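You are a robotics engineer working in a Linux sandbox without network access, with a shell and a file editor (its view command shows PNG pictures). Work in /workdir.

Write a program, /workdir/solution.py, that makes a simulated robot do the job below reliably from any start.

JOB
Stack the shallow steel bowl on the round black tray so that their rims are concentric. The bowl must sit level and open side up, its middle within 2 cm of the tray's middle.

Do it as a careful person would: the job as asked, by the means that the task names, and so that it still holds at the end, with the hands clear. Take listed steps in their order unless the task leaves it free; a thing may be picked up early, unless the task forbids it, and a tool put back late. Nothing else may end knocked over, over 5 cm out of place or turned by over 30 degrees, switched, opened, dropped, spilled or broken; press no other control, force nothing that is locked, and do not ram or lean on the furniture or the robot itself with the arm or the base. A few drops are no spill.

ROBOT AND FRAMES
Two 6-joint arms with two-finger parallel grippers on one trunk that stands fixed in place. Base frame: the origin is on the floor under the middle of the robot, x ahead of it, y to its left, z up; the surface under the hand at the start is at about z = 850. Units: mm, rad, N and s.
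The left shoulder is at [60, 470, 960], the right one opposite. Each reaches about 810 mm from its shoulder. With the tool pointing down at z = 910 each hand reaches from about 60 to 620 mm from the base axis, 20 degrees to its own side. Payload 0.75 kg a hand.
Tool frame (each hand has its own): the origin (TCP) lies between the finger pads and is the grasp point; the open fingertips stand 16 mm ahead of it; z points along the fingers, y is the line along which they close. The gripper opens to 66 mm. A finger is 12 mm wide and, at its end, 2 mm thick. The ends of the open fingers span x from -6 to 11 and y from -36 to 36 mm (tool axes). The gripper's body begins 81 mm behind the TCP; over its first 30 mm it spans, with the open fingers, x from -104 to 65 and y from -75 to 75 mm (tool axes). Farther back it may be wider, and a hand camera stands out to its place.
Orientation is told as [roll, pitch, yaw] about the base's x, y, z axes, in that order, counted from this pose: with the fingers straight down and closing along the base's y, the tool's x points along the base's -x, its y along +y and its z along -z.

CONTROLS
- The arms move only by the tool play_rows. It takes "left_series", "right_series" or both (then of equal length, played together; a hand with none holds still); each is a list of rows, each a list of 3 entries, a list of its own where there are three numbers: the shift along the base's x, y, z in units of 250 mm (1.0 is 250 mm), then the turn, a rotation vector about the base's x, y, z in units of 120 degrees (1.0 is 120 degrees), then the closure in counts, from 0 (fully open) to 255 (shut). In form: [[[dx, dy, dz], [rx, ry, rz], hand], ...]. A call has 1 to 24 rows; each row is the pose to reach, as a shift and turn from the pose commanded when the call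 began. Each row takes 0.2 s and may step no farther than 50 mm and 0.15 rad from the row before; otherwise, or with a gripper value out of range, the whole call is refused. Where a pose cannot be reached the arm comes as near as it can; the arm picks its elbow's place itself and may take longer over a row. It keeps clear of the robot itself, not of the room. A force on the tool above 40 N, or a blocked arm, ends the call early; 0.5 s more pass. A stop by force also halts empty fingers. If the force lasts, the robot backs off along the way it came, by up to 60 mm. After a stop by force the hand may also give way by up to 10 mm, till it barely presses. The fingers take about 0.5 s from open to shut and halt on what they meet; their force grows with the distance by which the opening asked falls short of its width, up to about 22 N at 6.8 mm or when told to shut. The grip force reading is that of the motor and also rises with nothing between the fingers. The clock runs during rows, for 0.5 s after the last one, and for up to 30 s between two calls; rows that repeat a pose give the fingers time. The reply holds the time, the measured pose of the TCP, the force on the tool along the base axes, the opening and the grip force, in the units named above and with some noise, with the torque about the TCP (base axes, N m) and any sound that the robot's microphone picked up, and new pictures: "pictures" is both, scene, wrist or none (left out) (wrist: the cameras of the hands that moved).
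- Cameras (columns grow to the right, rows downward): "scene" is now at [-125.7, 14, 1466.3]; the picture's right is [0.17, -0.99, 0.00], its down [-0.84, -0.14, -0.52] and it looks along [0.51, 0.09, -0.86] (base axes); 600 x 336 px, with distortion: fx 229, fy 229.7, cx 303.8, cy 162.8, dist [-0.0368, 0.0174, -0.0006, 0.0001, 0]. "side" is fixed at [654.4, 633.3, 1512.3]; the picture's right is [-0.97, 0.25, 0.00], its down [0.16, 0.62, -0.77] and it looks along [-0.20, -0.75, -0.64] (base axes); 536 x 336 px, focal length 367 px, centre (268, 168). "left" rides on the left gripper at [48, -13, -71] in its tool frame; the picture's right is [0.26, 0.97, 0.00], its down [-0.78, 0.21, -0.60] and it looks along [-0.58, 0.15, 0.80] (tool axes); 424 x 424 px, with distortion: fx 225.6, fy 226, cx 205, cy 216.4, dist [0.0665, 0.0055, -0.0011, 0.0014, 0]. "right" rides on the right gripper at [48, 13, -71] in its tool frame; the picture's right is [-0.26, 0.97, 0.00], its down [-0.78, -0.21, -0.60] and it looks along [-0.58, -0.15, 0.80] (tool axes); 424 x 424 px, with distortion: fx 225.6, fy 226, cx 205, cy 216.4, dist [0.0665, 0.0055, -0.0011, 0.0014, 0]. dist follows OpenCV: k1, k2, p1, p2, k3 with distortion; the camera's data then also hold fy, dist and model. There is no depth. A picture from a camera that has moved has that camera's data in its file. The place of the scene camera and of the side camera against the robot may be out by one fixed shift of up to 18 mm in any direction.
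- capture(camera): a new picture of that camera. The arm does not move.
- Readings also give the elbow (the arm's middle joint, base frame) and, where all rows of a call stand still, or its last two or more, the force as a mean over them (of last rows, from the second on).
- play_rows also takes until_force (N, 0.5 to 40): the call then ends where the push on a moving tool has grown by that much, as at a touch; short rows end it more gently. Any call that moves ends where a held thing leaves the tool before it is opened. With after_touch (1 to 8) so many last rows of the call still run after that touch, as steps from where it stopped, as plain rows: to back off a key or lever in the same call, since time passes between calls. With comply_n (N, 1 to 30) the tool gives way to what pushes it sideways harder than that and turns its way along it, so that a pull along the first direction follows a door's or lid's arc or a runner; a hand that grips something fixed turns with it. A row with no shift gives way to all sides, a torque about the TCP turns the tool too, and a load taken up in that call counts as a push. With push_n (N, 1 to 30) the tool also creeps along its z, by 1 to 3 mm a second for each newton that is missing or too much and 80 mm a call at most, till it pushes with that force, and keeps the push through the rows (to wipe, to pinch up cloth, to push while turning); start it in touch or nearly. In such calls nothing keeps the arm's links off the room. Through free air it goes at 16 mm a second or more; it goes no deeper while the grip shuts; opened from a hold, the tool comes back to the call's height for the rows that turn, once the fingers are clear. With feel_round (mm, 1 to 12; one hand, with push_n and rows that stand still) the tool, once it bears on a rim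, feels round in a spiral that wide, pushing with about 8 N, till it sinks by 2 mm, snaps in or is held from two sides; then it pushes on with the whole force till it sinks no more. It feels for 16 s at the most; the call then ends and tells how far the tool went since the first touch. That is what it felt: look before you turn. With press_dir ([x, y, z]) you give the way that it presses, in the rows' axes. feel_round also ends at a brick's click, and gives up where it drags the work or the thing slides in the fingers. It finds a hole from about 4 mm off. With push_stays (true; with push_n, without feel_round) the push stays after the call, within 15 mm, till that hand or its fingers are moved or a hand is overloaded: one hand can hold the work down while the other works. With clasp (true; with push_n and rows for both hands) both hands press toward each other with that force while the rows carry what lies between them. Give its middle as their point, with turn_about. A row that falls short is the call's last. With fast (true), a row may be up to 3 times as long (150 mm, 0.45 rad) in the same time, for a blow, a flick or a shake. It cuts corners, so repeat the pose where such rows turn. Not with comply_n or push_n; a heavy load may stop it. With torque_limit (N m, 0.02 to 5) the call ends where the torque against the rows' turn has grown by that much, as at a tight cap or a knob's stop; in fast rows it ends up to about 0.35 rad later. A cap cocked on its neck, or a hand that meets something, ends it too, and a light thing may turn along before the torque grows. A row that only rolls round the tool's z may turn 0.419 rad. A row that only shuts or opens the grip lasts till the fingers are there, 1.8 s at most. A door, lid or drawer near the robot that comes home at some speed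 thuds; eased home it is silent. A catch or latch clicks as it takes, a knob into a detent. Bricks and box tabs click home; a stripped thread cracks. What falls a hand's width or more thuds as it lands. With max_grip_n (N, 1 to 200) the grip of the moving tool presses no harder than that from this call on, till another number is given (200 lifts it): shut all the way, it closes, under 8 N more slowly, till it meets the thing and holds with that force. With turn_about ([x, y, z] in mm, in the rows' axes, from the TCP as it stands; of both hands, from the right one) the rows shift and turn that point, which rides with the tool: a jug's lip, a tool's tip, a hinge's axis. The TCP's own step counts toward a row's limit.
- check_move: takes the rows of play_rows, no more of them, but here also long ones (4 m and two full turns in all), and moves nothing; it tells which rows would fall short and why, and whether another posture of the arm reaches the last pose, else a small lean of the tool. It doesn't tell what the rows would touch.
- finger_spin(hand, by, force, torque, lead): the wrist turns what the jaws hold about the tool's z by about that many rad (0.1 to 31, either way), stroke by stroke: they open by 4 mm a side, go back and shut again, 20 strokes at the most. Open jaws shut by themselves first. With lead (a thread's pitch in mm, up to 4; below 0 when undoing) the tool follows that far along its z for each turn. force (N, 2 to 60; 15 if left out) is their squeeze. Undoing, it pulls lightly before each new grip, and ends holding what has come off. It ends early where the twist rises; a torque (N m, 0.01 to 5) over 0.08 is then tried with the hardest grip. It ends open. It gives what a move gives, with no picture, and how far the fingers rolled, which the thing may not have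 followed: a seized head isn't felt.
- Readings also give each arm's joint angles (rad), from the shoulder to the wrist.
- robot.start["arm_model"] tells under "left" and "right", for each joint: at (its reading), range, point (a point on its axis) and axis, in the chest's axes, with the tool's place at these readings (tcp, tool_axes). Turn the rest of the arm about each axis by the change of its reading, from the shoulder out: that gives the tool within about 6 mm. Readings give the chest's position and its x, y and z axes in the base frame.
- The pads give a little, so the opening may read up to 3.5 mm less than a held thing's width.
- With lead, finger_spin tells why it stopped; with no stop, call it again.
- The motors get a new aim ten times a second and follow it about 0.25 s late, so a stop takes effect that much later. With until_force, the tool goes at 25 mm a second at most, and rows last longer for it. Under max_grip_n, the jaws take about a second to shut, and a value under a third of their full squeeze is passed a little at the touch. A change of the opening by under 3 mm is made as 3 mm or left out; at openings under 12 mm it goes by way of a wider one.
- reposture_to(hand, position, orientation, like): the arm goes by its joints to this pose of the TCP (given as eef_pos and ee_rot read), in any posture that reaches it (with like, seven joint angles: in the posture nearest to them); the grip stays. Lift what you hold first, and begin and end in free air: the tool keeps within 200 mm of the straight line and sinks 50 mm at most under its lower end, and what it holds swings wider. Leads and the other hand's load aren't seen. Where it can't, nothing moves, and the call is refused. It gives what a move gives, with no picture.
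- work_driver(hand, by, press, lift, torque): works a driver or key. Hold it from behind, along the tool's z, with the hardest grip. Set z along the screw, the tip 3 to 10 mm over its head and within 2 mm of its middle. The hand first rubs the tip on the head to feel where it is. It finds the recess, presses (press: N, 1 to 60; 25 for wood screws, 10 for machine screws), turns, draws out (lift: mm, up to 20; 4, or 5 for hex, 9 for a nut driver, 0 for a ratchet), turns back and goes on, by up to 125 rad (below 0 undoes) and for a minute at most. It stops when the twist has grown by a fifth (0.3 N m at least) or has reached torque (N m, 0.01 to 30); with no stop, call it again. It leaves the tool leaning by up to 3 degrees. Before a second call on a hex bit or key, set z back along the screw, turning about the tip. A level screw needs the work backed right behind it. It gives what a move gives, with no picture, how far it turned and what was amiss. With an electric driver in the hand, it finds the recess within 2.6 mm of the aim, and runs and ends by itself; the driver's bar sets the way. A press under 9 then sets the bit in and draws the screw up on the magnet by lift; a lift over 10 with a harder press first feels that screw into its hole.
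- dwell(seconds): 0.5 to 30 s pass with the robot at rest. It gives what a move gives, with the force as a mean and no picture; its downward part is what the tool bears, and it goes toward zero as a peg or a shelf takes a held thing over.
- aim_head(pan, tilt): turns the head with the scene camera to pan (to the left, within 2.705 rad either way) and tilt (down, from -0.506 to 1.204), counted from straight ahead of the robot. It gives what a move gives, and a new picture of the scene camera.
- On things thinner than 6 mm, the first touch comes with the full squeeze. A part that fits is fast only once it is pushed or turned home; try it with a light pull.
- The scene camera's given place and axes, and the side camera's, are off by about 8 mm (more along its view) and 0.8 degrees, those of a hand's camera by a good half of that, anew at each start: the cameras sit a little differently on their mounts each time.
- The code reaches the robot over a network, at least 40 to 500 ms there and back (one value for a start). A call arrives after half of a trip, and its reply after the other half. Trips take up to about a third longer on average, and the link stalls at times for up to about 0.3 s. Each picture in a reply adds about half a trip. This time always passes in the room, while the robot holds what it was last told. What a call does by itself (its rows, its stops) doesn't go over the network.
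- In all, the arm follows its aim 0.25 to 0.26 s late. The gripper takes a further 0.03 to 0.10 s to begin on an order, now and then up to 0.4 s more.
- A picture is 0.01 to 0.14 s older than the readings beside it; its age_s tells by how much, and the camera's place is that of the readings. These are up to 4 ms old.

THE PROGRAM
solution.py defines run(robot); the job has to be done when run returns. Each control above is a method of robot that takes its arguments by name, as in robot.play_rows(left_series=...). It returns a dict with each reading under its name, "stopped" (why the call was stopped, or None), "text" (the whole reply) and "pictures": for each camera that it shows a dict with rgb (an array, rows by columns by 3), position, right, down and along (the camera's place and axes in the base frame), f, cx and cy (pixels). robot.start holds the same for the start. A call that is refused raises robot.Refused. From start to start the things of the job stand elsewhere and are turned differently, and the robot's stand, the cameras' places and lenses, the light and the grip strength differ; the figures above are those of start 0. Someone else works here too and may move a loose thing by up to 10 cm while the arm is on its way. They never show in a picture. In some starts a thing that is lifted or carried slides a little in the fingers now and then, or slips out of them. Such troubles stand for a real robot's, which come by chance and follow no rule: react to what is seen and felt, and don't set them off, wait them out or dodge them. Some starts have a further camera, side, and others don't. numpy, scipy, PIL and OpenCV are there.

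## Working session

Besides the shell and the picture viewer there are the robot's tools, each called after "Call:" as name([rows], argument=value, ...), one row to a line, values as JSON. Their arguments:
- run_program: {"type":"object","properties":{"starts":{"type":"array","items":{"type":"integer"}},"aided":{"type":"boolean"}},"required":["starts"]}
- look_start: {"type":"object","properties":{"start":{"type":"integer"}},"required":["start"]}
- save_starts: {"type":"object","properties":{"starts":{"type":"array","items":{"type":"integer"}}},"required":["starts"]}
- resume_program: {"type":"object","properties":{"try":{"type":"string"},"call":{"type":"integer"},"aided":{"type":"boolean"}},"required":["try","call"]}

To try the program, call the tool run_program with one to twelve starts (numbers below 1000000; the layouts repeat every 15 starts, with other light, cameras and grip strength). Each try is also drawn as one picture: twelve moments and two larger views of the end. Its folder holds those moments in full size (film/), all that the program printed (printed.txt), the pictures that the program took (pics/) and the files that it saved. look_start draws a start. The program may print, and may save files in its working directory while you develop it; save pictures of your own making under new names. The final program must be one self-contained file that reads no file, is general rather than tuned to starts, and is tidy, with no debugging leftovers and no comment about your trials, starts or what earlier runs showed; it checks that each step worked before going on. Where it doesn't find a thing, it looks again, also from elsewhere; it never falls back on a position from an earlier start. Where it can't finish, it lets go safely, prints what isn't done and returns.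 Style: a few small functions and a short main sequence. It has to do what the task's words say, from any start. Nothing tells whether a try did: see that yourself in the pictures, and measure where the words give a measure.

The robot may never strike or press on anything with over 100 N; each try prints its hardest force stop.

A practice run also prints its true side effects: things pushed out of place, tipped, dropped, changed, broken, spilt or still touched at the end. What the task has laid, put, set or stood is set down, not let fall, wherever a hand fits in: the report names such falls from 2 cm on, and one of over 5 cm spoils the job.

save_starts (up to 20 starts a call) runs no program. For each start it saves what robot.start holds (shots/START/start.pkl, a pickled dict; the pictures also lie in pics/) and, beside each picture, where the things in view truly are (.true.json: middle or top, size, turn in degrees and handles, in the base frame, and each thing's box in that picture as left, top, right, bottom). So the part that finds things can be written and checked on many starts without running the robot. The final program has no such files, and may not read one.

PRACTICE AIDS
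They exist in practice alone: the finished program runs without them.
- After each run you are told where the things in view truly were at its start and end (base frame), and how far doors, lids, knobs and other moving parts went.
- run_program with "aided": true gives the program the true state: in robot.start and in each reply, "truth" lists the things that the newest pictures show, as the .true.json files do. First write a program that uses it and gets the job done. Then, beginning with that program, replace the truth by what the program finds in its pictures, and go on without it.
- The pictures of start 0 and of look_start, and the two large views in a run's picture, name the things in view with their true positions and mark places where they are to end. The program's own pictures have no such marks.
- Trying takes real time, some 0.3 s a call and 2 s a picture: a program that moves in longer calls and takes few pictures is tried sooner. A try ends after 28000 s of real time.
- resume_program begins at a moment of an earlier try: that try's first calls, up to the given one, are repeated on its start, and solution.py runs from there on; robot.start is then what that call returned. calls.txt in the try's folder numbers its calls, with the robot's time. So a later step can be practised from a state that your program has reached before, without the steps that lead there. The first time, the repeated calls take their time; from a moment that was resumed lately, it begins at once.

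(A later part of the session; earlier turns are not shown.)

```bash
cd /workdir && cat dev/hook.py && cat dev/t_follow.py dev/holds.py && ls dev runs
```

```text
# ---- development log
_LOG=[]
_find=find
def find(pic,shape,*a):
    f=_find(pic,shape,*a)
    _LOG.append(f"   find {'bowl' if shape is BOWL else 'tray' if shape is TRAY else 'disc'} {'scene' if pic['rgb'].shape[1]==600 else 'wrist'} span {a[1]} foot {f.foot.round(1)} d {(f.foot-a[0]).round(1)} lean {np.degrees(f.normal[:2]).round(1)} score {f.score:.2f}")
    return f
def _tr(r):
    t=[x for x in r.get('truth') or [] if 'bowl' in x['name']]
    return f"TRUE {t[0]['centre']} low {t[0]['foot_top_z'][0]-850} tilt {t[0]['tilt']}" if t else ''
_pic=Hand.picture
def _pc(self):
    r=self.robot.capture(camera=self.side)
    if _tr(r): _LOG.append('   '+_tr(r))
    return r['pictures'][self.side]
Hand.picture=_pc
_play=Hand.play
_HELD=[]
def _p(self,aim,turn,count,rests,**o):
    import sys
    who='<'.join(sys._getframe(k).f_code.co_name for k in (1,2,3)).replace('move<','')
    try: _play(self,aim,turn,count,rests,**o)
    finally:
        r=self.reading;s=self.side
        _LOG.append(f"{r['time_s']:6.1f} {s[0]} {who:26} at {self.position.round(0)} err {(self.position-aim).round(1)} {np.degrees((self.turn*turn.inv()).magnitude()):.1f}deg F {r[s+'_ft_force']} gap {r[s+'_finger_gap']} slide {self.slide:.0f} {_tr(r)}"+(' !! '+r['text'].split('head pan')[-1].replace('\n',' | ') if r.get('stopped') or 'sound' in r.get('text','') else ''))
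    if SHOOT and self.holds and ('set_grip' in who or 'carry' in who):
        rep=self.robot.capture(camera=s); pic=rep['pictures'][s]
        _HELD.append(dict(pic=pic,side=s,roll=self.roll,heading=self.heading,foot=self.foot,position=self.position,turn=self.turn.as_matrix(),who=who,time=r['time_s'],truth=rep.get('truth')))
SHOOT=False
Hand.play=_p
_feel=Hand.feel
def _f(self,position,turn,way,overrun):
    _feel(self,position,turn,way,overrun)
    _LOG.append(f"   FELT {self.side} {'pinch' if overrun>10 else 'lower'} beyond {(self.position-position)@way:.1f}")
Hand.feel=_f
_run=run
def run(robot):
    try: _run(robot)
    finally:
        open('log.txt','w').write('\n'.join(_LOG)+'\n')
        if _HELD:
            import pickle; pickle.dump(_HELD,open('held.pkl','wb'))
import sys; sys.path.insert(0,'dev')
from holds import *
from sol import *
from multiprocessing import Pool
cv2.setNumThreads(1)
def follow_floor(pic, last):
    kept = find(pic, BOWL[1:], last.foot, 3, 3, 0.01, last.normal)
    slid = find(pic, BOWL[1:], last.foot - 12 * last.normal, 15, 12, 0.03, last.normal)
    return (slid if slid.score > kept.score + 0.08 and apart(slid.foot, last.foot) < 25 else kept), kept, slid
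def one(seq):
    ref=load_pic(seq[0]['path'])
    first=last=find(ref,BOWL[1:],seq[0]['guess'],20,10,0.03)
    out=f"{seq[0]['run']} {seq[0]['side']} {seq[0]['t']} ref d {(first.foot-seq[0]['guess']).round(0)} {first.score:.2f}: "
    for e in seq[1:]:
        pic={**ref,'rgb':load_pic(e['path'])['rgb']}
        last,kept,slid=follow_floor(pic,last)
        out+=f" {seq[0]['rel']-e['rel']:.0f}/{(first.foot-last.foot)[2]:.0f}{'*' if last is slid else ''}({last.score*100:.0f})"
    return out
with Pool(2) as p:
    for o in p.imap(one,holds(sys.argv[1])): print(o)
import sys, re, glob, json, pickle, numpy as np, cv2
def load_pic(p):
    j=json.load(open(p[:-4]+'.json'))
    pic={k:(np.array(v,float) if isinstance(v,list) else v) for k,v in j.items()}
    pic['rgb']=cv2.imread(p)[:,:,::-1].copy()
    return pic
def vec(s): return np.array([float(x) for x in s.replace(',',' ').split()])
def holds(pattern):
    out=[]
    for d in sorted(glob.glob(pattern)):
        pics=[p for p in sorted(glob.glob(d+'/pics/*.png')) if ('left' in p or 'right' in p) and '/000_' not in p]
        k=-1; hand=None; who=''
        for line in open(d+'/log.txt'):
            m=re.match(r' *([\d.]+) (.) (\S+) +at \[(.*?)\]',line)
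            if m: hand=vec(m[4]); who=m[3]; t=float(m[1]); side=m[2]
            m=re.match(r'   TRUE \[(.*?)\] low (\S+) tilt (\d+)',line)
            if m: k+=1; true=vec(m[1]); tilt=int(m[3])
            m=re.match(r'   find disc wrist .* foot \[(.*?)\] d \[(.*?)\]',line)
            if m:
                e=dict(path=pics[k],t=t,rel=true[2]-hand[2],tilt=tilt,guess=vec(m[1])-vec(m[2])+[0,0,12],run=d[5:],side=side)
                if 'set_grip' in who and (not out or out[-1][-1]['t']!=t): out.append([])
                out[-1].append(e)
    return out
dev:
aided1.py
crop.png
crop.py
data.py
edges.png
edges.py
fit_right.png
fit_scene.png
fit_side.png
fit_tray.png
holds.py
hook.py
m_left.png
m_right.png
m_scene.png
m_side.png
mont.py
mp.py
s.png
shape.py
shape2.py
show.py
sol.py
sol_v1.py
t_all.py
t_chk.py
t_false.py
t_follow.py
t_hand.py
t_held.py
t_map.py
t_over.py
t_scene.py
t_scene2.py
t_slide.py
t_slide2.py
t_surv.py
t_tr.py
t_tray.py
t_wrist.py
vis.py
vis0.py
w.png
x_push.py

runs:
002_start3
003_start0
003_start1
003_start10
003_start11
003_start14
003_start2
003_start4
003_start5
003_start6
003_start7
003_start8
003_start9
004_start11
004_start12
004_start13
005_start100
005_start101
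005_start102
005_start103
005_start104
005_start105
005_start106
005_start107
005_start108
005_start109
005_start110
005_start111
006_start100
007_start100
007_start102
007_start112
007_start113
007_start114
007_start6
008_start100
008_start112
008_start115
008_start6
009_start100
009_start112
009_start113
009_start116
009_start117
009_start6
```

```bash
cd /workdir && sed -i 's/last.foot - 12 \* last.normal, 15, 12, 0.03, last.normal/last.foot - 18 * last.normal, 20, 15, 0.1, last.normal/' dev/t_follow.py && time OMP_NUM_THREADS=1 python dev/t_follow.py 'runs/00[89]_*'
```

```text
008_start100 r 34.7 ref d [-3. 11.  3.] 0.41:  0/0(40) 0/3(41) -1/3(41) 2/3(44) 1/2(47) 1/2(47) 1/2(47) 1/1(48) 1/2*(54)
008_start100 l 90.3 ref d [ -1. -10.  -3.] 0.47:  0/0(47) 9/10*(53) 7/10(52) 9/10(52) 10/10(45) 9/9(32) 10/9(43) 10/9(48) 9/9(54) 9/9(53) 12/9(50)
008_start100 l 163.8 ref d [ 5. -2. -0.] 0.50:  0/-0(48) 35/21*(32) 47/25(24) 49/35*(29)
008_start100 l 201.2 ref d [ 5. -2. -0.] 0.50:  0/0(49) 1/2(52) 1/2(54) 1/2(55)
008_start112 r 20.2 ref d [-2. -1. -0.] 0.48:  0/0(48) 0/3*(51) 2/3(48) 3/3(46) 3/4*(55) 3/4(55)
008_start112 l 75.1 ref d [-3.  7. -9.] 0.37:  0/-0(36) 5/2*(42) 8/2(38) 7/2(43) 7/2(46) 7/2(46) 6/2(45) 7/3(46) 6/3(48) 8/3(50) 7/3(49) 5/2*(56) 6/5(46)
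008_start115 r 20.6 ref d [ 1. -5.  2.] 0.37:  0/0(38) -1/3(42) 2/3(48) 2/3(51) 1/3(49) 3/3(51) 2/3(53) 1/3(55)
008_start115 l 80.1 ref d [-5. -5. -1.] 0.41:  0/0(42) 0/3(42) 1/4(44) 2/3(43) 5/7(35) 5/6(41) 6/6(50) 8/10(51) 8/10(53) 14/10(55)
008_start6 r 20.9 ref d [ 1. -2.  6.] 0.47:  0/-0(48) -1/3(53) 1/2(56) 1/2(58)
008_start6 l 75.8 ref d [-5. -3. -5.] 0.35:  0/0(36) 5/5(35) 6/6*(33) 6/6(38) 10/9(46) 9/10(52) 11/9(52) 10/10(53) 11/10(54) 11/10(57) 10/9(57)
009_start100 r 35.1 ref d [ 3. -2. -2.] 0.46:  1/1(47) -1/1(49) 1/1(51) 1/1(51) 38/36*(64)
009_start100 l 93.3 ref d [ 1. -1.  9.] 0.45:  2/2(44) 0/2(44) 1/2(45) 1/2(37) -1/0(21) 0/1(26) 5/4(35) 4/5(44) 4/5(43) 4/5(42) 5/5(38) 4/5(43)
009_start112 r 35.7 ref d [-0.  0. -7.] 0.56:  1/1(52) -1/1(55) 0/1(53) 1/1(52) 1/1(53) 1/1(50)
009_start112 l 113.7 ref d [ -1.   2. -17.] 0.52:  1/2(51) 0/2(48) 2/3(41) 1/3(47) 2/2(53) 1/2(57) 2/2(59) 1/2(56) 1/2(57) 0/2(58) 1/2(58)
009_start113 r 34.9 ref d [ 9. -8. -7.] 0.50:  2/2(41) -1/3(50) 2/2(53) 2/3(58) 0/2(62)
009_start113 l 108.8 ref d [-9. -7.  8.] 0.36:  2/2(36) 1/3(36) 0/3(34) -1/3(31) -2/3(28) -1/4(26) -1/3(28) -2/3(31) -2/2(32)
009_start116 r 34.8 ref d [ 2. 11.  7.] 0.31:  1/-4(26) 1/-5(21) 1/-5(25)
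009_start116 r 98.4 ref d [ 3. -4. 10.] 0.37:  -1/-3(42) 2/-2(45) 1/-2(47) 15/18*(57)
009_start116 r 155.1 ref d [-10.   1.  -2.] 0.55:  11/13*(58) 18/19(54)
009_start116 l 209.8 ref d [-0. -1. -0.] 0.24:  1/1(24) 1/9*(25) 1/8(22) 1/8(24) 1/7(24) 2/3*(30) 2/3(30) 1/3(32) 2/3(34) 1/3(33)
009_start117 r 52.6 ref d [ 5.  2. -3.] 0.47:  2/0(51) 1/1(47) 0/1(51) 1/1(52) 1/1(52) 2/1(54) 3/1(54) 2/1(54) 2/1(53)
009_start117 l 121.8 ref d [3. 2. 6.] 0.32:  2/3(34) 0/3(35) 1/3(43) 1/4(47) 2/4(48) 2/4(53) 1/4(56) 1/4(57) 2/4(57)
009_start6 r 33.6 ref d [ 4.  0. -2.] 0.53:  1/2(54) -2/2(56) 0/2(57) 1/1(58)
009_start6 l 95.0 ref d [-3. -3. -8.] 0.38:  2/3(29) 0/3(30) 1/4(33) 2/3(40) 2/3(45) 8/9*(51) 8/9(51) 8/9(56) 13/14(48)
009_start6 l 165.5 ref d [-1. -6. -9.] 0.51:  0/3(48) -1/3(50) 1/3(51)
real	0m49.709s
user	1m36.004s
sys	0m1.649s
```

```bash
cd /workdir && grep -v "find\|^   TRUE" runs/009_start116/log.txt | cut -c1-200 | head -120
```

```text
   2.8 l _p<withdraw                at [ 274.  470. 1103.] err [4.2 0.  2.9] 0.8deg F [12.6, -0.6, 6.6] gap 66.0 slide 0 TRUE [624.0, -170.0, 876.0] low 0.0 tilt 0
   5.2 r _p<withdraw                at [ 273. -470. 1101.] err [ 3.3 -0.2  1.3] 0.4deg F [11.4, -1.3, 5.2] gap 66.0 slide 0 TRUE [624.0, -170.0, 876.0] low 0.0 tilt 0
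  13.2 r _p<approach                at [ 536. -277. 1048.] err [-5.3 -3.9 -2.5] 1.2deg F [-15.5, -7.3, -4.9] gap 66.0 slide 0 TRUE [624.0, -170.0, 876.0] low 0.0 tilt 0
  15.5 r _p<settle                  at [ 532. -208.  959.] err [0.6 3.8 4.1] 0.8deg F [-0.4, -0.7, 5.8] gap 50.1 slide 0 TRUE [624.0, -170.0, 876.0] low 0.0 tilt 0
  16.5 r _p<settle                  at [ 532. -211.  955.] err [0.3 1.1 0.8] 0.5deg F [1.5, 1.9, 6.7] gap 50.1 slide 0 TRUE [624.0, -170.0, 876.0] low 0.0 tilt 0
  18.3 r _p<pinch                   at [ 533. -211.  939.] err [ 1.3 -1.5  0.7] 0.6deg F [1.9, 1.0, 7.4] gap 50.1 slide 0 TRUE [624.0, -170.0, 876.0] low 0.0 tilt 0
  19.6 r _p<pinch                   at [ 542. -205.  903.] err [-2.1 -1.1 -3.1] 0.2deg F [-6.5, -4.5, 3.1] gap 50.1 slide 0 TRUE [624.0, -170.0, 876.0] low 0.0 tilt 0
  22.2 r _p<feel<_f                 at [ 548. -201.  890.] err [  2.6   2.  -15. ] 0.6deg F [-14.7, -9.3, 1.3] gap 50.1 slide 0 TRUE [624.0, -170.0, 876.0] low 0.0 tilt 0
  24.8 r _p<feel<_f                 at [ 555. -197.  878.] err [  4.9   3.6 -12.8] 0.1deg F [-14.4, -6.7, 2.3] gap 50.1 slide 0 TRUE [624.0, -170.0, 876.0] low 0.0 tilt 0
  27.4 r _p<feel<_f                 at [ 557. -197.  876.] err [ 1.9  1.7 -2.4] 0.3deg F [-18.4, -9.0, 6.8] gap 50.4 slide 0 TRUE [624.0, -170.0, 876.0] low 0.0 tilt 0
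  30.0 r _p<feel<_f                 at [ 559. -196.  876.] err [2.  1.3 0.5] 0.6deg F [-4.1, -1.6, 8.5] gap 50.3 slide 0 TRUE [624.0, -170.0, 876.0] low 0.0 tilt 0
   FELT right pinch beyond 24.6
  31.2 r _p<settle                  at [ 554. -199.  876.] err [  3.2   1.9 -14.4] 0.7deg F [17.3, 10.6, -1.8] gap 49.4 slide 0 TRUE [624.0, -170.0, 876.0] low 0.0 tilt 0
  32.2 r _p<settle                  at [ 548. -203.  881.] err [-2.8 -2.3 -9. ] 1.2deg F [17.8, 10.4, -5.8] gap 50.1 slide 0 TRUE [624.0, -170.0, 876.0] low 0.0 tilt 0
  33.2 r _p<settle                  at [ 548. -204.  884.] err [-2.9 -3.1 -5.4] 1.1deg F [5.7, 2.6, -6.7] gap 50.1 slide 0 TRUE [624.0, -170.0, 876.0] low 0.0 tilt 0
  34.8 r _p<set_grip                at [ 550. -203.  888.] err [1.8 0.4 3.4] 0.7deg F [1.9, 1.4, -7.8] gap 2.9 slide 0 TRUE [625.0, -163.0, 877.0] low -2.0 tilt 2
  37.0 r _p<settle                  at [ 549. -203.  923.] err [-0.7  0.2 -7.4] 0.9deg F [1.0, 0.6, -12.1] gap 2.9 slide 0 TRUE [624.0, -161.0, 911.0] low 28.0 tilt 3
  38.0 r _p<settle                  at [ 550. -203.  932.] err [0.1 0.1 0.8] 0.2deg F [6.0, 3.1, -8.6] gap 2.9 slide 0 TRUE [625.0, -162.0, 920.0] low 39.0 tilt 3
  39.3 r _p<carry                   at [ 520. -188.  936.] err [3.3 0.3 4.7] 0.6deg F [18.8, 12.3, -2.6] gap 2.9 slide 0 TRUE [591.0, -140.0, 924.0] low 44.0 tilt 2
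  40.7 r _p<carry                   at [ 483. -173.  935.] err [-0.7 -0.9  3.9] 0.4deg F [16.6, 12.1, -2.3] gap 2.9 slide 0 TRUE [549.0, -119.0, 923.0] low 42.0 tilt 3
  42.1 r _p<lower                   at [ 481. -174.  935.] err [-2.1 -0.4 -3.9] 0.1deg F [3.5, 3.6, -9.3] gap 2.9 slide 25 TRUE [547.0, -120.0, 923.0] low 41.0 tilt 3
  44.7 r _p<feel<_f                 at [ 484. -171.  937.] err [1.4 2.6 1.7] 1.7deg F [6.3, 5.5, 2.5] gap 2.9 slide 25 TRUE [551.0, -116.0, 927.0] low 48.0 tilt 2
   FELT right lower beyond -25.8
  46.3 r _p<set_grip                at [ 485. -172.  935.] err [ 0.7 -1.  -1.4] 0.4deg F [6.0, 3.3, 1.4] gap 50.8 slide 0 TRUE [550.0, -119.0, 876.0] low 0.0 tilt 0
  48.3 r _p<withdraw                at [ 465. -186. 1025.] err [  1.    1.2 -14.4] 1.7deg F [0.6, 1.1, -9.1] gap 50.8 slide 0 TRUE [550.0, -119.0, 876.0] low 0.0 tilt 0
  52.5 r _p<withdraw                at [ 273. -469. 1120.] err [ 2.6  1.2 19.6] 3.6deg F [4.8, 1.3, -4.8] gap 65.8 slide 0 TRUE [550.0, -119.0, 876.0] low 0.0 tilt 0
  59.6 r _p<approach                at [ 408. -139. 1051.] err [-5.8 -2.6  0.9] 2.0deg F [-10.9, -11.5, -4.8] gap 65.8 slide 0 TRUE [550.0, -119.0, 876.0] low 0.0 tilt 0
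  62.0 r _p<settle                  at [ 463. -206.  954.] err [0.2 1.2 2.9] 1.0deg F [-0.6, 1.2, 4.7] gap 50.8 slide 0 TRUE [591.0, -143.0, 876.0] low 0.0 tilt 0
  64.0 r _p<set_grip                at [ 463. -206.  953.] err [ 0.1 -0.8 -0.7] 0.2deg F [-2.0, 0.0, 3.5] gap 50.8 slide 0 TRUE [633.0, -167.0, 876.0] low 0.0 tilt 0
  66.0 r _p<withdraw                at [ 447. -221. 1039.] err [  1.6   2.8 -18.6] 2.5deg F [4.3, 3.0, -6.2] gap 50.8 slide 0 TRUE [633.0, -167.0, 876.0] low 0.0 tilt 0
  68.5 r _p<withdraw                at [ 275. -470. 1116.] err [ 5.4  0.1 16.2] 3.0deg F [11.4, 0.2, 5.6] gap 65.8 slide 0 TRUE [633.0, -167.0, 876.0] low 0.0 tilt 0
  76.6 r _p<approach                at [ 544. -274. 1048.] err [-6.5 -4.2 -1.8] 1.4deg F [-16.5, -7.8, -5.6] gap 65.8 slide 0 TRUE [633.0, -167.0, 876.0] low 0.0 tilt 0
  79.0 r _p<settle                  at [ 543. -207.  961.] err [2. 2. 6.] 1.0deg F [3.2, 1.0, 5.9] gap 50.8 slide 0 TRUE [633.0, -167.0, 876.0] low 0.0 tilt 0
  80.0 r _p<settle                  at [ 540. -208.  954.] err [-1.3  0.6 -1. ] 0.2deg F [1.6, 2.1, 5.5] gap 50.8 slide 0 TRUE [633.0, -167.0, 876.0] low 0.0 tilt 0
  81.8 r _p<pinch                   at [ 542. -207.  939.] err [ 1.6 -0.6  0.5] 0.5deg F [2.4, 1.2, 6.5] gap 50.8 slide 0 TRUE [633.0, -167.0, 876.0] low 0.0 tilt 0
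  83.2 r _p<pinch                   at [ 551. -203.  903.] err [-2.8 -2.4 -3.1] 0.3deg F [-9.5, -6.3, 2.6] gap 50.8 slide 0 TRUE [633.0, -167.0, 876.0] low 0.0 tilt 0
  85.7 r _p<feel<_f                 at [ 560. -196.  892.] err [  5.8   3.7 -12.8] 0.3deg F [-3.8, -1.9, 3.9] gap 50.8 slide 0 TRUE [633.0, -167.0, 876.0] low 0.0 tilt 0
  88.3 r _p<feel<_f                 at [ 562. -196.  876.] err [  2.5   2.  -15.8] 0.7deg F [-15.6, -7.5, 1.7] gap 50.8 slide 0 TRUE [633.0, -167.0, 876.0] low 0.0 tilt 0
  91.0 r _p<feel<_f                 at [ 569. -192.  876.] err [ 4.1  2.4 -1.2] 0.4deg F [-16.5, -8.9, 8.2] gap 51.2 slide 0 TRUE [633.0, -167.0, 876.0] low 0.0 tilt 0
  93.6 r _p<feel<_f                 at [ 570. -192.  876.] err [3.6 2.2 1.4] 1.0deg F [15.4, 8.2, 7.7] gap 50.1 slide 0 TRUE [633.0, -167.0, 876.0] low 0.0 tilt 0
   FELT right pinch beyond 25.0
  94.8 r _p<settle                  at [ 559. -198.  876.] err [ -1.3  -0.9 -13.8] 1.0deg F [18.1, 10.3, -0.7] gap 50.2 slide 0 TRUE [633.0, -167.0, 876.0] low 0.0 tilt 0
  95.8 r _p<settle                  at [ 555. -200.  877.] err [ -5.3  -3.2 -12.2] 2.2deg F [8.6, 5.7, -6.5] gap 50.8 slide 0 TRUE [633.0, -167.0, 876.0] low 0.0 tilt 0
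  96.8 r _p<settle                  at [ 559. -198.  886.] err [-1.5 -1.1 -3.1] 0.6deg F [1.0, 0.2, -8.1] gap 50.8 slide 0 TRUE [633.0, -167.0, 876.0] low 0.0 tilt 0
  98.4 r _p<set_grip                at [ 560. -198.  888.] err [0.9 0.8 2. ] 0.4deg F [6.8, 4.6, -0.5] gap 2.5 slide 0 TRUE [642.0, -172.0, 879.0] low -1.0 tilt 3
 100.6 r _p<settle                  at [ 562. -198.  925.] err [ 1.9 -0.3 -6.2] 0.7deg F [0.0, -0.6, -12.1] gap 2.5 slide 0 TRUE [644.0, -174.0, 915.0] low 36.0 tilt 2
 101.6 r _p<settle                  at [ 562. -196.  936.] err [2.2 1.1 4.5] 0.6deg F [22.1, 12.5, -2.2] gap 2.5 slide 0 TRUE [644.0, -172.0, 928.0] low 46.0 tilt 3
 102.6 r _p<settle                  at [ 561. -197.  935.] err [1.2 0.7 4.1] 0.5deg F [16.9, 10.1, -4.1] gap 2.5 slide 0 TRUE [643.0, -172.0, 927.0] low 46.0 tilt 3
 104.0 r _p<carry                   at [ 525. -183.  930.] err [ 0.  -0.1 -1.7] 0.5deg F [17.8, 11.9, -2.8] gap 2.5 slide 0 TRUE [605.0, -151.0, 920.0] low 40.0 tilt 2
 105.5 r _p<carry                   at [ 491. -168.  933.] err [-0.2 -0.6  1.3] 0.3deg F [17.6, 11.9, -2.6] gap 2.5 slide 0 TRUE [568.0, -129.0, 923.0] low 43.0 tilt 3
 107.0 r _p<carry                   at [ 459. -153.  942.] err [ 1.4 -0.9  6.5] 0.6deg F [12.9, 11.0, -3.2] gap 2.6 slide 4 TRUE [536.0, -104.0, 918.0] low 40.0 tilt 1
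 108.6 r _p<lower                   at [ 457. -153.  940.] err [-2.1  0.7  4.6] 0.8deg F [0.9, 1.0, -4.5] gap 2.3 slide 21 TRUE [534.0, -102.0, 916.0] low 37.0 tilt 1
 111.2 r _p<feel<_f                 at [ 459. -153.  936.] err [ 0.2  0.7 -4.1] 1.4deg F [0.9, 2.1, 5.2] gap 2.3 slide 21 TRUE [537.0, -103.0, 913.0] low 35.0 tilt 1
 113.8 r _p<feel<_f                 at [ 459. -154.  921.] err [  0.   -0.5 -15. ] 0.3deg F [1.7, 0.5, 5.0] gap 2.3 slide 21 TRUE [536.0, -104.0, 896.0] low 17.0 tilt 1
 116.4 r _p<feel<_f                 at [ 460. -154.  910.] err [  0.4  -0.2 -10.2] 0.2deg F [1.8, 0.3, 5.1] gap 2.3 slide 21 TRUE [536.0, -104.0, 886.0] low 7.0 tilt 2
 119.0 r _p<feel<_f                 at [ 459. -152.  902.] err [-0.3  1.1 -8.7] 0.4deg F [1.5, 1.4, 5.3] gap 2.3 slide 21 TRUE [536.0, -102.0, 877.0] low -2.0 tilt 2
   FELT right lower beyond 5.4
 120.8 r _p<set_grip                at [ 459. -152.  901.] err [ 0.1  0.  -0.8] 0.2deg F [2.7, 3.1, 5.0] gap 50.7 slide 0 TRUE [535.0, -102.0, 876.0] low 0.0 tilt 0
 122.8 r _p<withdraw                at [ 440. -168.  985.] err [ -1.1   0.6 -20.7] 2.4deg F [0.8, 1.7, -9.4] gap 50.7 slide 0 TRUE [535.0, -102.0, 876.0] low 0.0 tilt 0
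 126.9 r _p<withdraw                at [ 275. -469. 1115.] err [ 4.8  1.2 15.2] 3.6deg F [3.0, 0.8, -7.7] gap 65.7 slide 0 TRUE [535.0, -102.0, 876.0] low 0.0 tilt 0
 134.3 r _p<approach                at [ 395. -124. 1052.] err [-3.1 -1.3  2. ] 2.6deg F [-11.5, -12.9, -5.9] gap 65.7 slide 0 TRUE [535.0, -102.0, 876.0] low 0.0 tilt 0
 136.8 r _p<settle                  at [ 450. -195.  958.] err [-0.3 -0.8  6.5] 0.9deg F [1.7, 1.4, 6.4] gap 50.7 slide 0 TRUE [535.0, -102.0, 876.0] low 0.0 tilt 0
 137.8 r _p<settle                  at [ 450. -195.  950.] err [-0.1 -1.  -1.3] 0.2deg F [-2.1, -1.0, 4.2] gap 50.7 slide 0 TRUE [535.0, -102.0, 876.0] low 0.0 tilt 0
 139.3 r _p<settle                  at [ 452. -193.  945.] err [1.  0.4 1.7] 0.2deg F [1.7, -0.1, 7.6] gap 50.7 slide 0 TRUE [535.0, -102.0, 876.0] low 0.0 tilt 0
 141.0 r _p<pinch                   at [ 455. -188.  927.] err [-0.1  0.4 -0.4] 0.3deg F [2.5, 0.8, 5.7] gap 50.7 slide 0 TRUE [535.0, -102.0, 876.0] low 0.0 tilt 0
 142.4 r _p<pinch                   at [ 461. -180.  890.] err [-4.3 -2.3 -6.2] 0.7deg F [-12.5, -8.3, 2.2] gap 50.7 slide 0 TRUE [535.0, -102.0, 876.0] low 0.0 tilt 0
 145.0 r _p<feel<_f                 at [ 470. -174.  884.] err [ 2.9  3.1 -9.2] 0.1deg F [-12.1, -8.9, 1.4] gap 50.7 slide 0 TRUE [535.0, -102.0, 876.0] low 0.0 tilt 0
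 147.6 r _p<feel<_f                 at [ 474. -170.  877.] err [ 3.8  3.9 -6.5] 0.4deg F [-15.5, -10.0, 5.0] gap 51.0 slide 0 TRUE [535.0, -102.0, 876.0] low 0.0 tilt 0
 150.2 r _p<feel<_f                 at [ 474. -170.  877.] err [2.  1.5 1. ] 0.4deg F [-1.1, -2.0, 8.2] gap 51.0 slide 0 TRUE [535.0, -102.0, 876.0] low 0.0 tilt 0
   FELT right pinch beyond 12.0
 151.4 r _p<settle                  at [ 468. -175.  877.] err [  0.8   1.5 -14. ] 0.8deg F [15.2, 10.0, -4.5] gap 50.4 slide 0 TRUE [535.0, -102.0, 876.0] low 0.0 tilt 0
 152.4 r _p<settle                  at [ 466. -177.  886.] err [-1.3 -0.6 -4.9] 0.9deg F [11.9, 8.4, -6.4] gap 50.7 slide 0 TRUE [535.0, -102.0, 876.0] low 0.0 tilt 0
 153.3 r _p<settle                  at [ 466. -177.  891.] err [-0.8 -0.9  0. ] 0.3deg F [12.2, 7.5, -4.5] gap 50.7 slide 0 TRUE [535.0, -102.0, 876.0] low 0.0 tilt 0
 155.1 r _p<set_grip                at [ 468. -177.  893.] err [1.  0.2 1.7] 0.5deg F [14.2, 8.9, -1.4] gap 2.3 slide 0 TRUE [525.0, -106.0, 877.0] low -2.0 tilt 2
 157.4 r _p<settle                  at [ 464. -178.  925.] err [ -3.5  -1.3 -10.5] 1.2deg F [2.5, 1.5, -12.6] gap 2.3 slide 0 TRUE [521.0, -108.0, 907.0] low 29.0 tilt 1
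 158.6 r _p<settle                  at [ 468. -177.  937.] err [0.7 0.  2.2] 0.1deg F [3.8, 3.3, -6.7] gap 2.5 slide 0 TRUE [530.0, -104.0, 910.0] low 32.0 tilt 1
 160.2 r _p<carry                   at [ 439. -158.  953.] err [6.3 1.2 4.9] 0.4deg F [14.9, 10.6, -5.0] gap 2.3 slide 13 TRUE [498.0, -80.0, 919.0] low 41.0 tilt 1
 162.0 r _p<lower                   at [ 438. -159.  946.] err [-1.5 -0.6  8.9] 0.9deg F [9.0, 7.2, 0.5] gap 2.3 slide 19 TRUE [496.0, -80.0, 914.0] low 35.0 tilt 1
 164.6 r _p<feel<_f                 at [ 439. -158.  941.] err [-0.6 -0.1 -5.1] 1.3deg F [0.6, 0.6, 5.1] gap 2.3 slide 19 TRUE [497.0, -79.0, 909.0] low 29.0 tilt 2
 167.2 r _p<feel<_f                 at [ 439. -158.  926.] err [  0.    0.1 -15.7] 0.1deg F [-0.7, -0.7, 3.3] gap 2.3 slide 19 TRUE [497.0, -80.0, 890.0] low 12.0 tilt 1
 169.7 r _p<feel<_f                 at [ 439. -158.  918.] err [ 0.2 -0.1 -7.9] 0.2deg F [1.3, 1.6, 4.5] gap 2.3 slide 19 TRUE [497.0, -79.0, 883.0] low 5.0 tilt 1
 172.3 r _p<feel<_f                 at [ 439. -158.  910.] err [-0.1  0.2 -7.6] 0.2deg F [1.0, 1.5, 7.2] gap 2.3 slide 19 TRUE [497.0, -79.0, 877.0] low -1.0 tilt 1
 174.9 r _p<feel<_f                 at [ 439. -158.  909.] err [ 0.1  0.4 -1. ] 0.2deg F [-0.4, -0.8, 7.1] gap 2.3 slide 19 TRUE [497.0, -79.0, 877.0] low -2.0 tilt 1
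   FELT right lower beyond 0.4
 176.7 r _p<set_grip                at [ 439. -158.  908.] err [ 0.1  0.1 -0.5] 0.2deg F [2.0, 1.1, 5.5] gap 50.7 slide 0 TRUE [498.0, -79.0, 876.0] low 0.0 tilt 0
 178.7 r _p<withdraw                at [ 422. -177.  992.] err [  0.1   0.6 -20.3] 2.3deg F [0.0, -0.2, -8.5] gap 50.7 slide 0 TRUE [498.0, -79.0, 876.0] low 0.0 tilt 0
 181.5 r _p<withdraw                at [ 273. -468. 1116.] err [ 2.9  1.8 15.5] 3.2deg F [2.5, 1.4, -7.5] gap 65.7 slide 0 TRUE [498.0, -79.0, 876.0] low 0.0 tilt 0
 189.3 l _p<approach                at [ 364.  -45. 1049.] err [-5.3  3.5 -0.9] 1.4deg F [-13.5, 26.7, -12.2] gap 66.0 slide 0 TRUE [498.0, -79.0, 876.0] low 0.0 tilt 0
 191.6 l _p<settle                  at [431.  -2. 948.] err [-0.3 -2.9 -0.5] 0.2deg F [5.2, -7.7, 6.3] gap 50.1 slide 0 TRUE [498.0, -79.0, 876.0] low 0.0 tilt 0
 193.1 l _p<pinch                   at [428.   2. 928.] err [-0.9  0.6 -5.6] 0.6deg F [7.5, -11.5, 2.6] gap 50.1 slide 0 TRUE [498.0, -79.0, 876.0] low 0.0 tilt 0
 194.5 l _p<pinch                   at [436.  -8. 906.] err [-2.7  2.4  4.3] 0.3deg F [-14.3, 16.8, 0.4] gap 50.1 slide 0 TRUE [498.0, -79.0, 876.0] low 0.0 tilt 0
 197.1 l _p<feel<_f                 at [442. -14. 890.] err [  5.   -5.5 -16.3] 0.2deg F [-14.0, 17.9, 0.4] gap 50.1 slide 0 TRUE [498.0, -79.0, 876.0] low 0.0 tilt 0
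 199.7 l _p<feel<_f                 at [446. -18. 875.] err [  4.2  -4.7 -15.5] 0.2deg F [-15.0, 17.3, 1.1] gap 50.1 slide 0 TRUE [498.0, -79.0, 876.0] low 0.0 tilt 0
 202.3 l _p<feel<_f                 at [450. -23. 875.] err [ 3.7 -4.3 -0.2] 0.5deg F [-18.6, 21.9, 4.9] gap 50.4 slide 0 TRUE [498.0, -79.0, 876.0] low 0.0 tilt 0
 204.9 l _p<feel<_f                 at [449. -22. 874.] err [ 2.5 -2.7  1.7] 1.0deg F [13.6, -17.4, 7.4] gap 48.9 slide 0 TRUE [498.0, -79.0, 876.0] low 0.0 tilt 0
   FELT left pinch beyond 21.8
 206.1 l _p<settle                  at [441. -13. 874.] err [ -1.1   1.9 -13.9] 1.3deg F [17.0, -20.6, 0.8] gap 49.1 slide 0 TRUE [498.0, -79.0, 876.0] low 0.0 tilt 0
 207.1 l _p<settle                  at [440. -10. 874.] err [ -2.1   4.1 -13.4] 1.8deg F [16.8, -20.0, -3.8] gap 50.1 slide 0 TRUE [498.0, -79.0, 876.0] low 0.0 tilt 0
 208.0 l _p<settle                  at [441. -13. 882.] err [-1.3  1.9 -5.3] 1.0deg F [3.6, -5.3, -6.9] gap 50.1 slide 0 TRUE [498.0, -79.0, 876.0] low 0.0 tilt 0
 209.8 l _p<set_grip                at [442. -14. 887.] err [ 0.8 -1.5  4.2] 0.8deg F [10.5, -13.3, -0.2] gap 3.6 slide 0 TRUE [497.0, -81.0, 876.0] low -1.0 tilt 1
 212.0 l _p<settle                  at [442. -14. 918.] err [  0.   -0.1 -11.3] 1.4deg F [0.6, 0.0, -10.6] gap 3.6 slide 0 TRUE [496.0, -81.0, 905.0] low 25.0 tilt 3
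 213.2 l _p<settle                  at [444. -16. 934.] err [ 1.9 -1.6  4.8] 0.5deg F [20.3, -24.1, -1.6] gap 3.6 slide 0 TRUE [499.0, -82.0, 924.0] low 46.0 tilt 1
 214.2 l _p<settle                  at [442. -14. 931.] err [0.5 0.  1.3] 0.2deg F [18.7, -24.8, -1.0] gap 3.6 slide 0 TRUE [497.0, -81.0, 919.0] low 41.0 tilt 1
 215.6 l _p<carry                   at [441.  22. 932.] err [-1.8 -1.6  2.5] 0.6deg F [16.6, -19.7, -2.5] gap 3.6 slide 0 TRUE [500.0, -41.0, 920.0] low 42.0 tilt 1
 217.0 l _p<carry                   at [443.  59. 932.] err [-1.4 -2.2  2.6] 0.2deg F [16.2, -17.3, -3.0] gap 3.6 slide 0 TRUE [505.0, 0.0, 920.0] low 41.0 tilt 2
 218.5 l _p<carry                   at [446.  99. 932.] err [ 0.6 -0.5  2.8] 0.3deg F [15.8, -16.1, -2.8] gap 3.6 slide 0 TRUE [513.0, 44.0, 920.0] low 40.0 tilt 2
 219.8 l _p<carry                   at [448. 137. 935.] err [0.9 0.2 3.1] 0.4deg F [14.9, -14.7, -2.2] gap 3.6 slide 3 TRUE [518.0, 86.0, 923.0] low 45.0 tilt 1
 221.2 l _p<carry                   at [450. 174. 937.] err [0.4 0.8 2.4] 0.3deg F [15.3, -12.9, -2.3] gap 3.6 slide 5 TRUE [522.0, 128.0, 924.0] low 45.0 tilt 2
 222.6 l _p<carry                   at [451. 211. 935.] err [-0.5  0.5  2.2] 0.3deg F [15.8, -11.9, -2.9] gap 3.6 slide 3 TRUE [526.0, 169.0, 922.0] low 44.0 tilt 2
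 224.0 l _p<carry                   at [453. 247. 933.] err [-0.9 -0.1  0.8] 0.4deg F [16.2, -10.6, -3.5] gap 3.6 slide 3 TRUE [531.0, 210.0, 920.0] low 41.0 tilt 2
 225.3 l _p<carry                   at [457. 284. 934.] err [ 0.4 -0.   0.8] 0.3deg F [15.6, -9.0, -3.3] gap 3.6 slide 4 TRUE [537.0, 251.0, 921.0] low 41.0 tilt 2
 226.7 l _p<settle                  at [456. 284. 932.] err [-0.2  0.2  0. ] 0.1deg F [16.0, -8.4, -2.1] gap 3.6 slide 3 TRUE [537.0, 252.0, 920.0] low 41.0 tilt 2
 228.6 l _p<carry                   at [461. 286. 936.] err [-3.5  0.2  3.5] 0.7deg F [-6.6, 2.1, -7.0] gap 3.6 slide 3 TRUE [541.0, 255.0, 924.0] low 46.0 tilt 1
 229.9 l _p<settle                  at [466. 287. 943.] err [1.5 1.1 8.8] 1.0deg F [-14.3, 5.4, -3.4] gap 3.6 slide 5 TRUE [547.0, 256.0, 931.0] low 54.0 tilt 1
 230.9 l _p<settle                  at [466. 287. 936.] err [1.6 1.1 2.2] 0.1deg F [-8.9, 4.6, -0.6] gap 3.6 slide 5 TRUE [546.0, 256.0, 923.0] low 45.0 tilt 2
 232.5 l _p<lower                   at [466. 284. 920.] err [ 1.4 -1.9  3.3] 0.4deg F [1.9, -0.1, 5.6] gap 3.6 slide 5 TRUE [546.0, 253.0, 908.0] low 29.0 tilt 2
 235.1 l _p<feel<_f                 at [464. 285. 913.] err [-0.2 -1.  -7.3] 0.4deg F [1.5, -1.6, 5.7] gap 3.6 slide 5 TRUE [544.0, 253.0, 901.0] low 22.0 tilt 2
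 237.7 l _p<feel<_f                 at [464. 286. 903.] err [ -0.   -0.1 -10. ] 0.2deg F [1.6, -1.0, 5.0] gap 3.6 slide 5 TRUE [545.0, 254.0, 890.0] low 10.0 tilt 2
 240.3 l _p<feel<_f                 at [464. 286. 896.] err [-0.4  0.2 -7. ] 0.2deg F [1.1, -0.9, 5.6] gap 3.6 slide 5 TRUE [544.0, 255.0, 883.0] low 3.0 tilt 2
 242.9 l _p<feel<_f                 at [465. 286. 892.] err [ 0.7 -0.1 -3.8] 0.4deg F [1.3, -1.7, 6.2] gap 3.6 slide 5 TRUE [546.0, 254.0, 880.0] low 3.0 tilt 1
```

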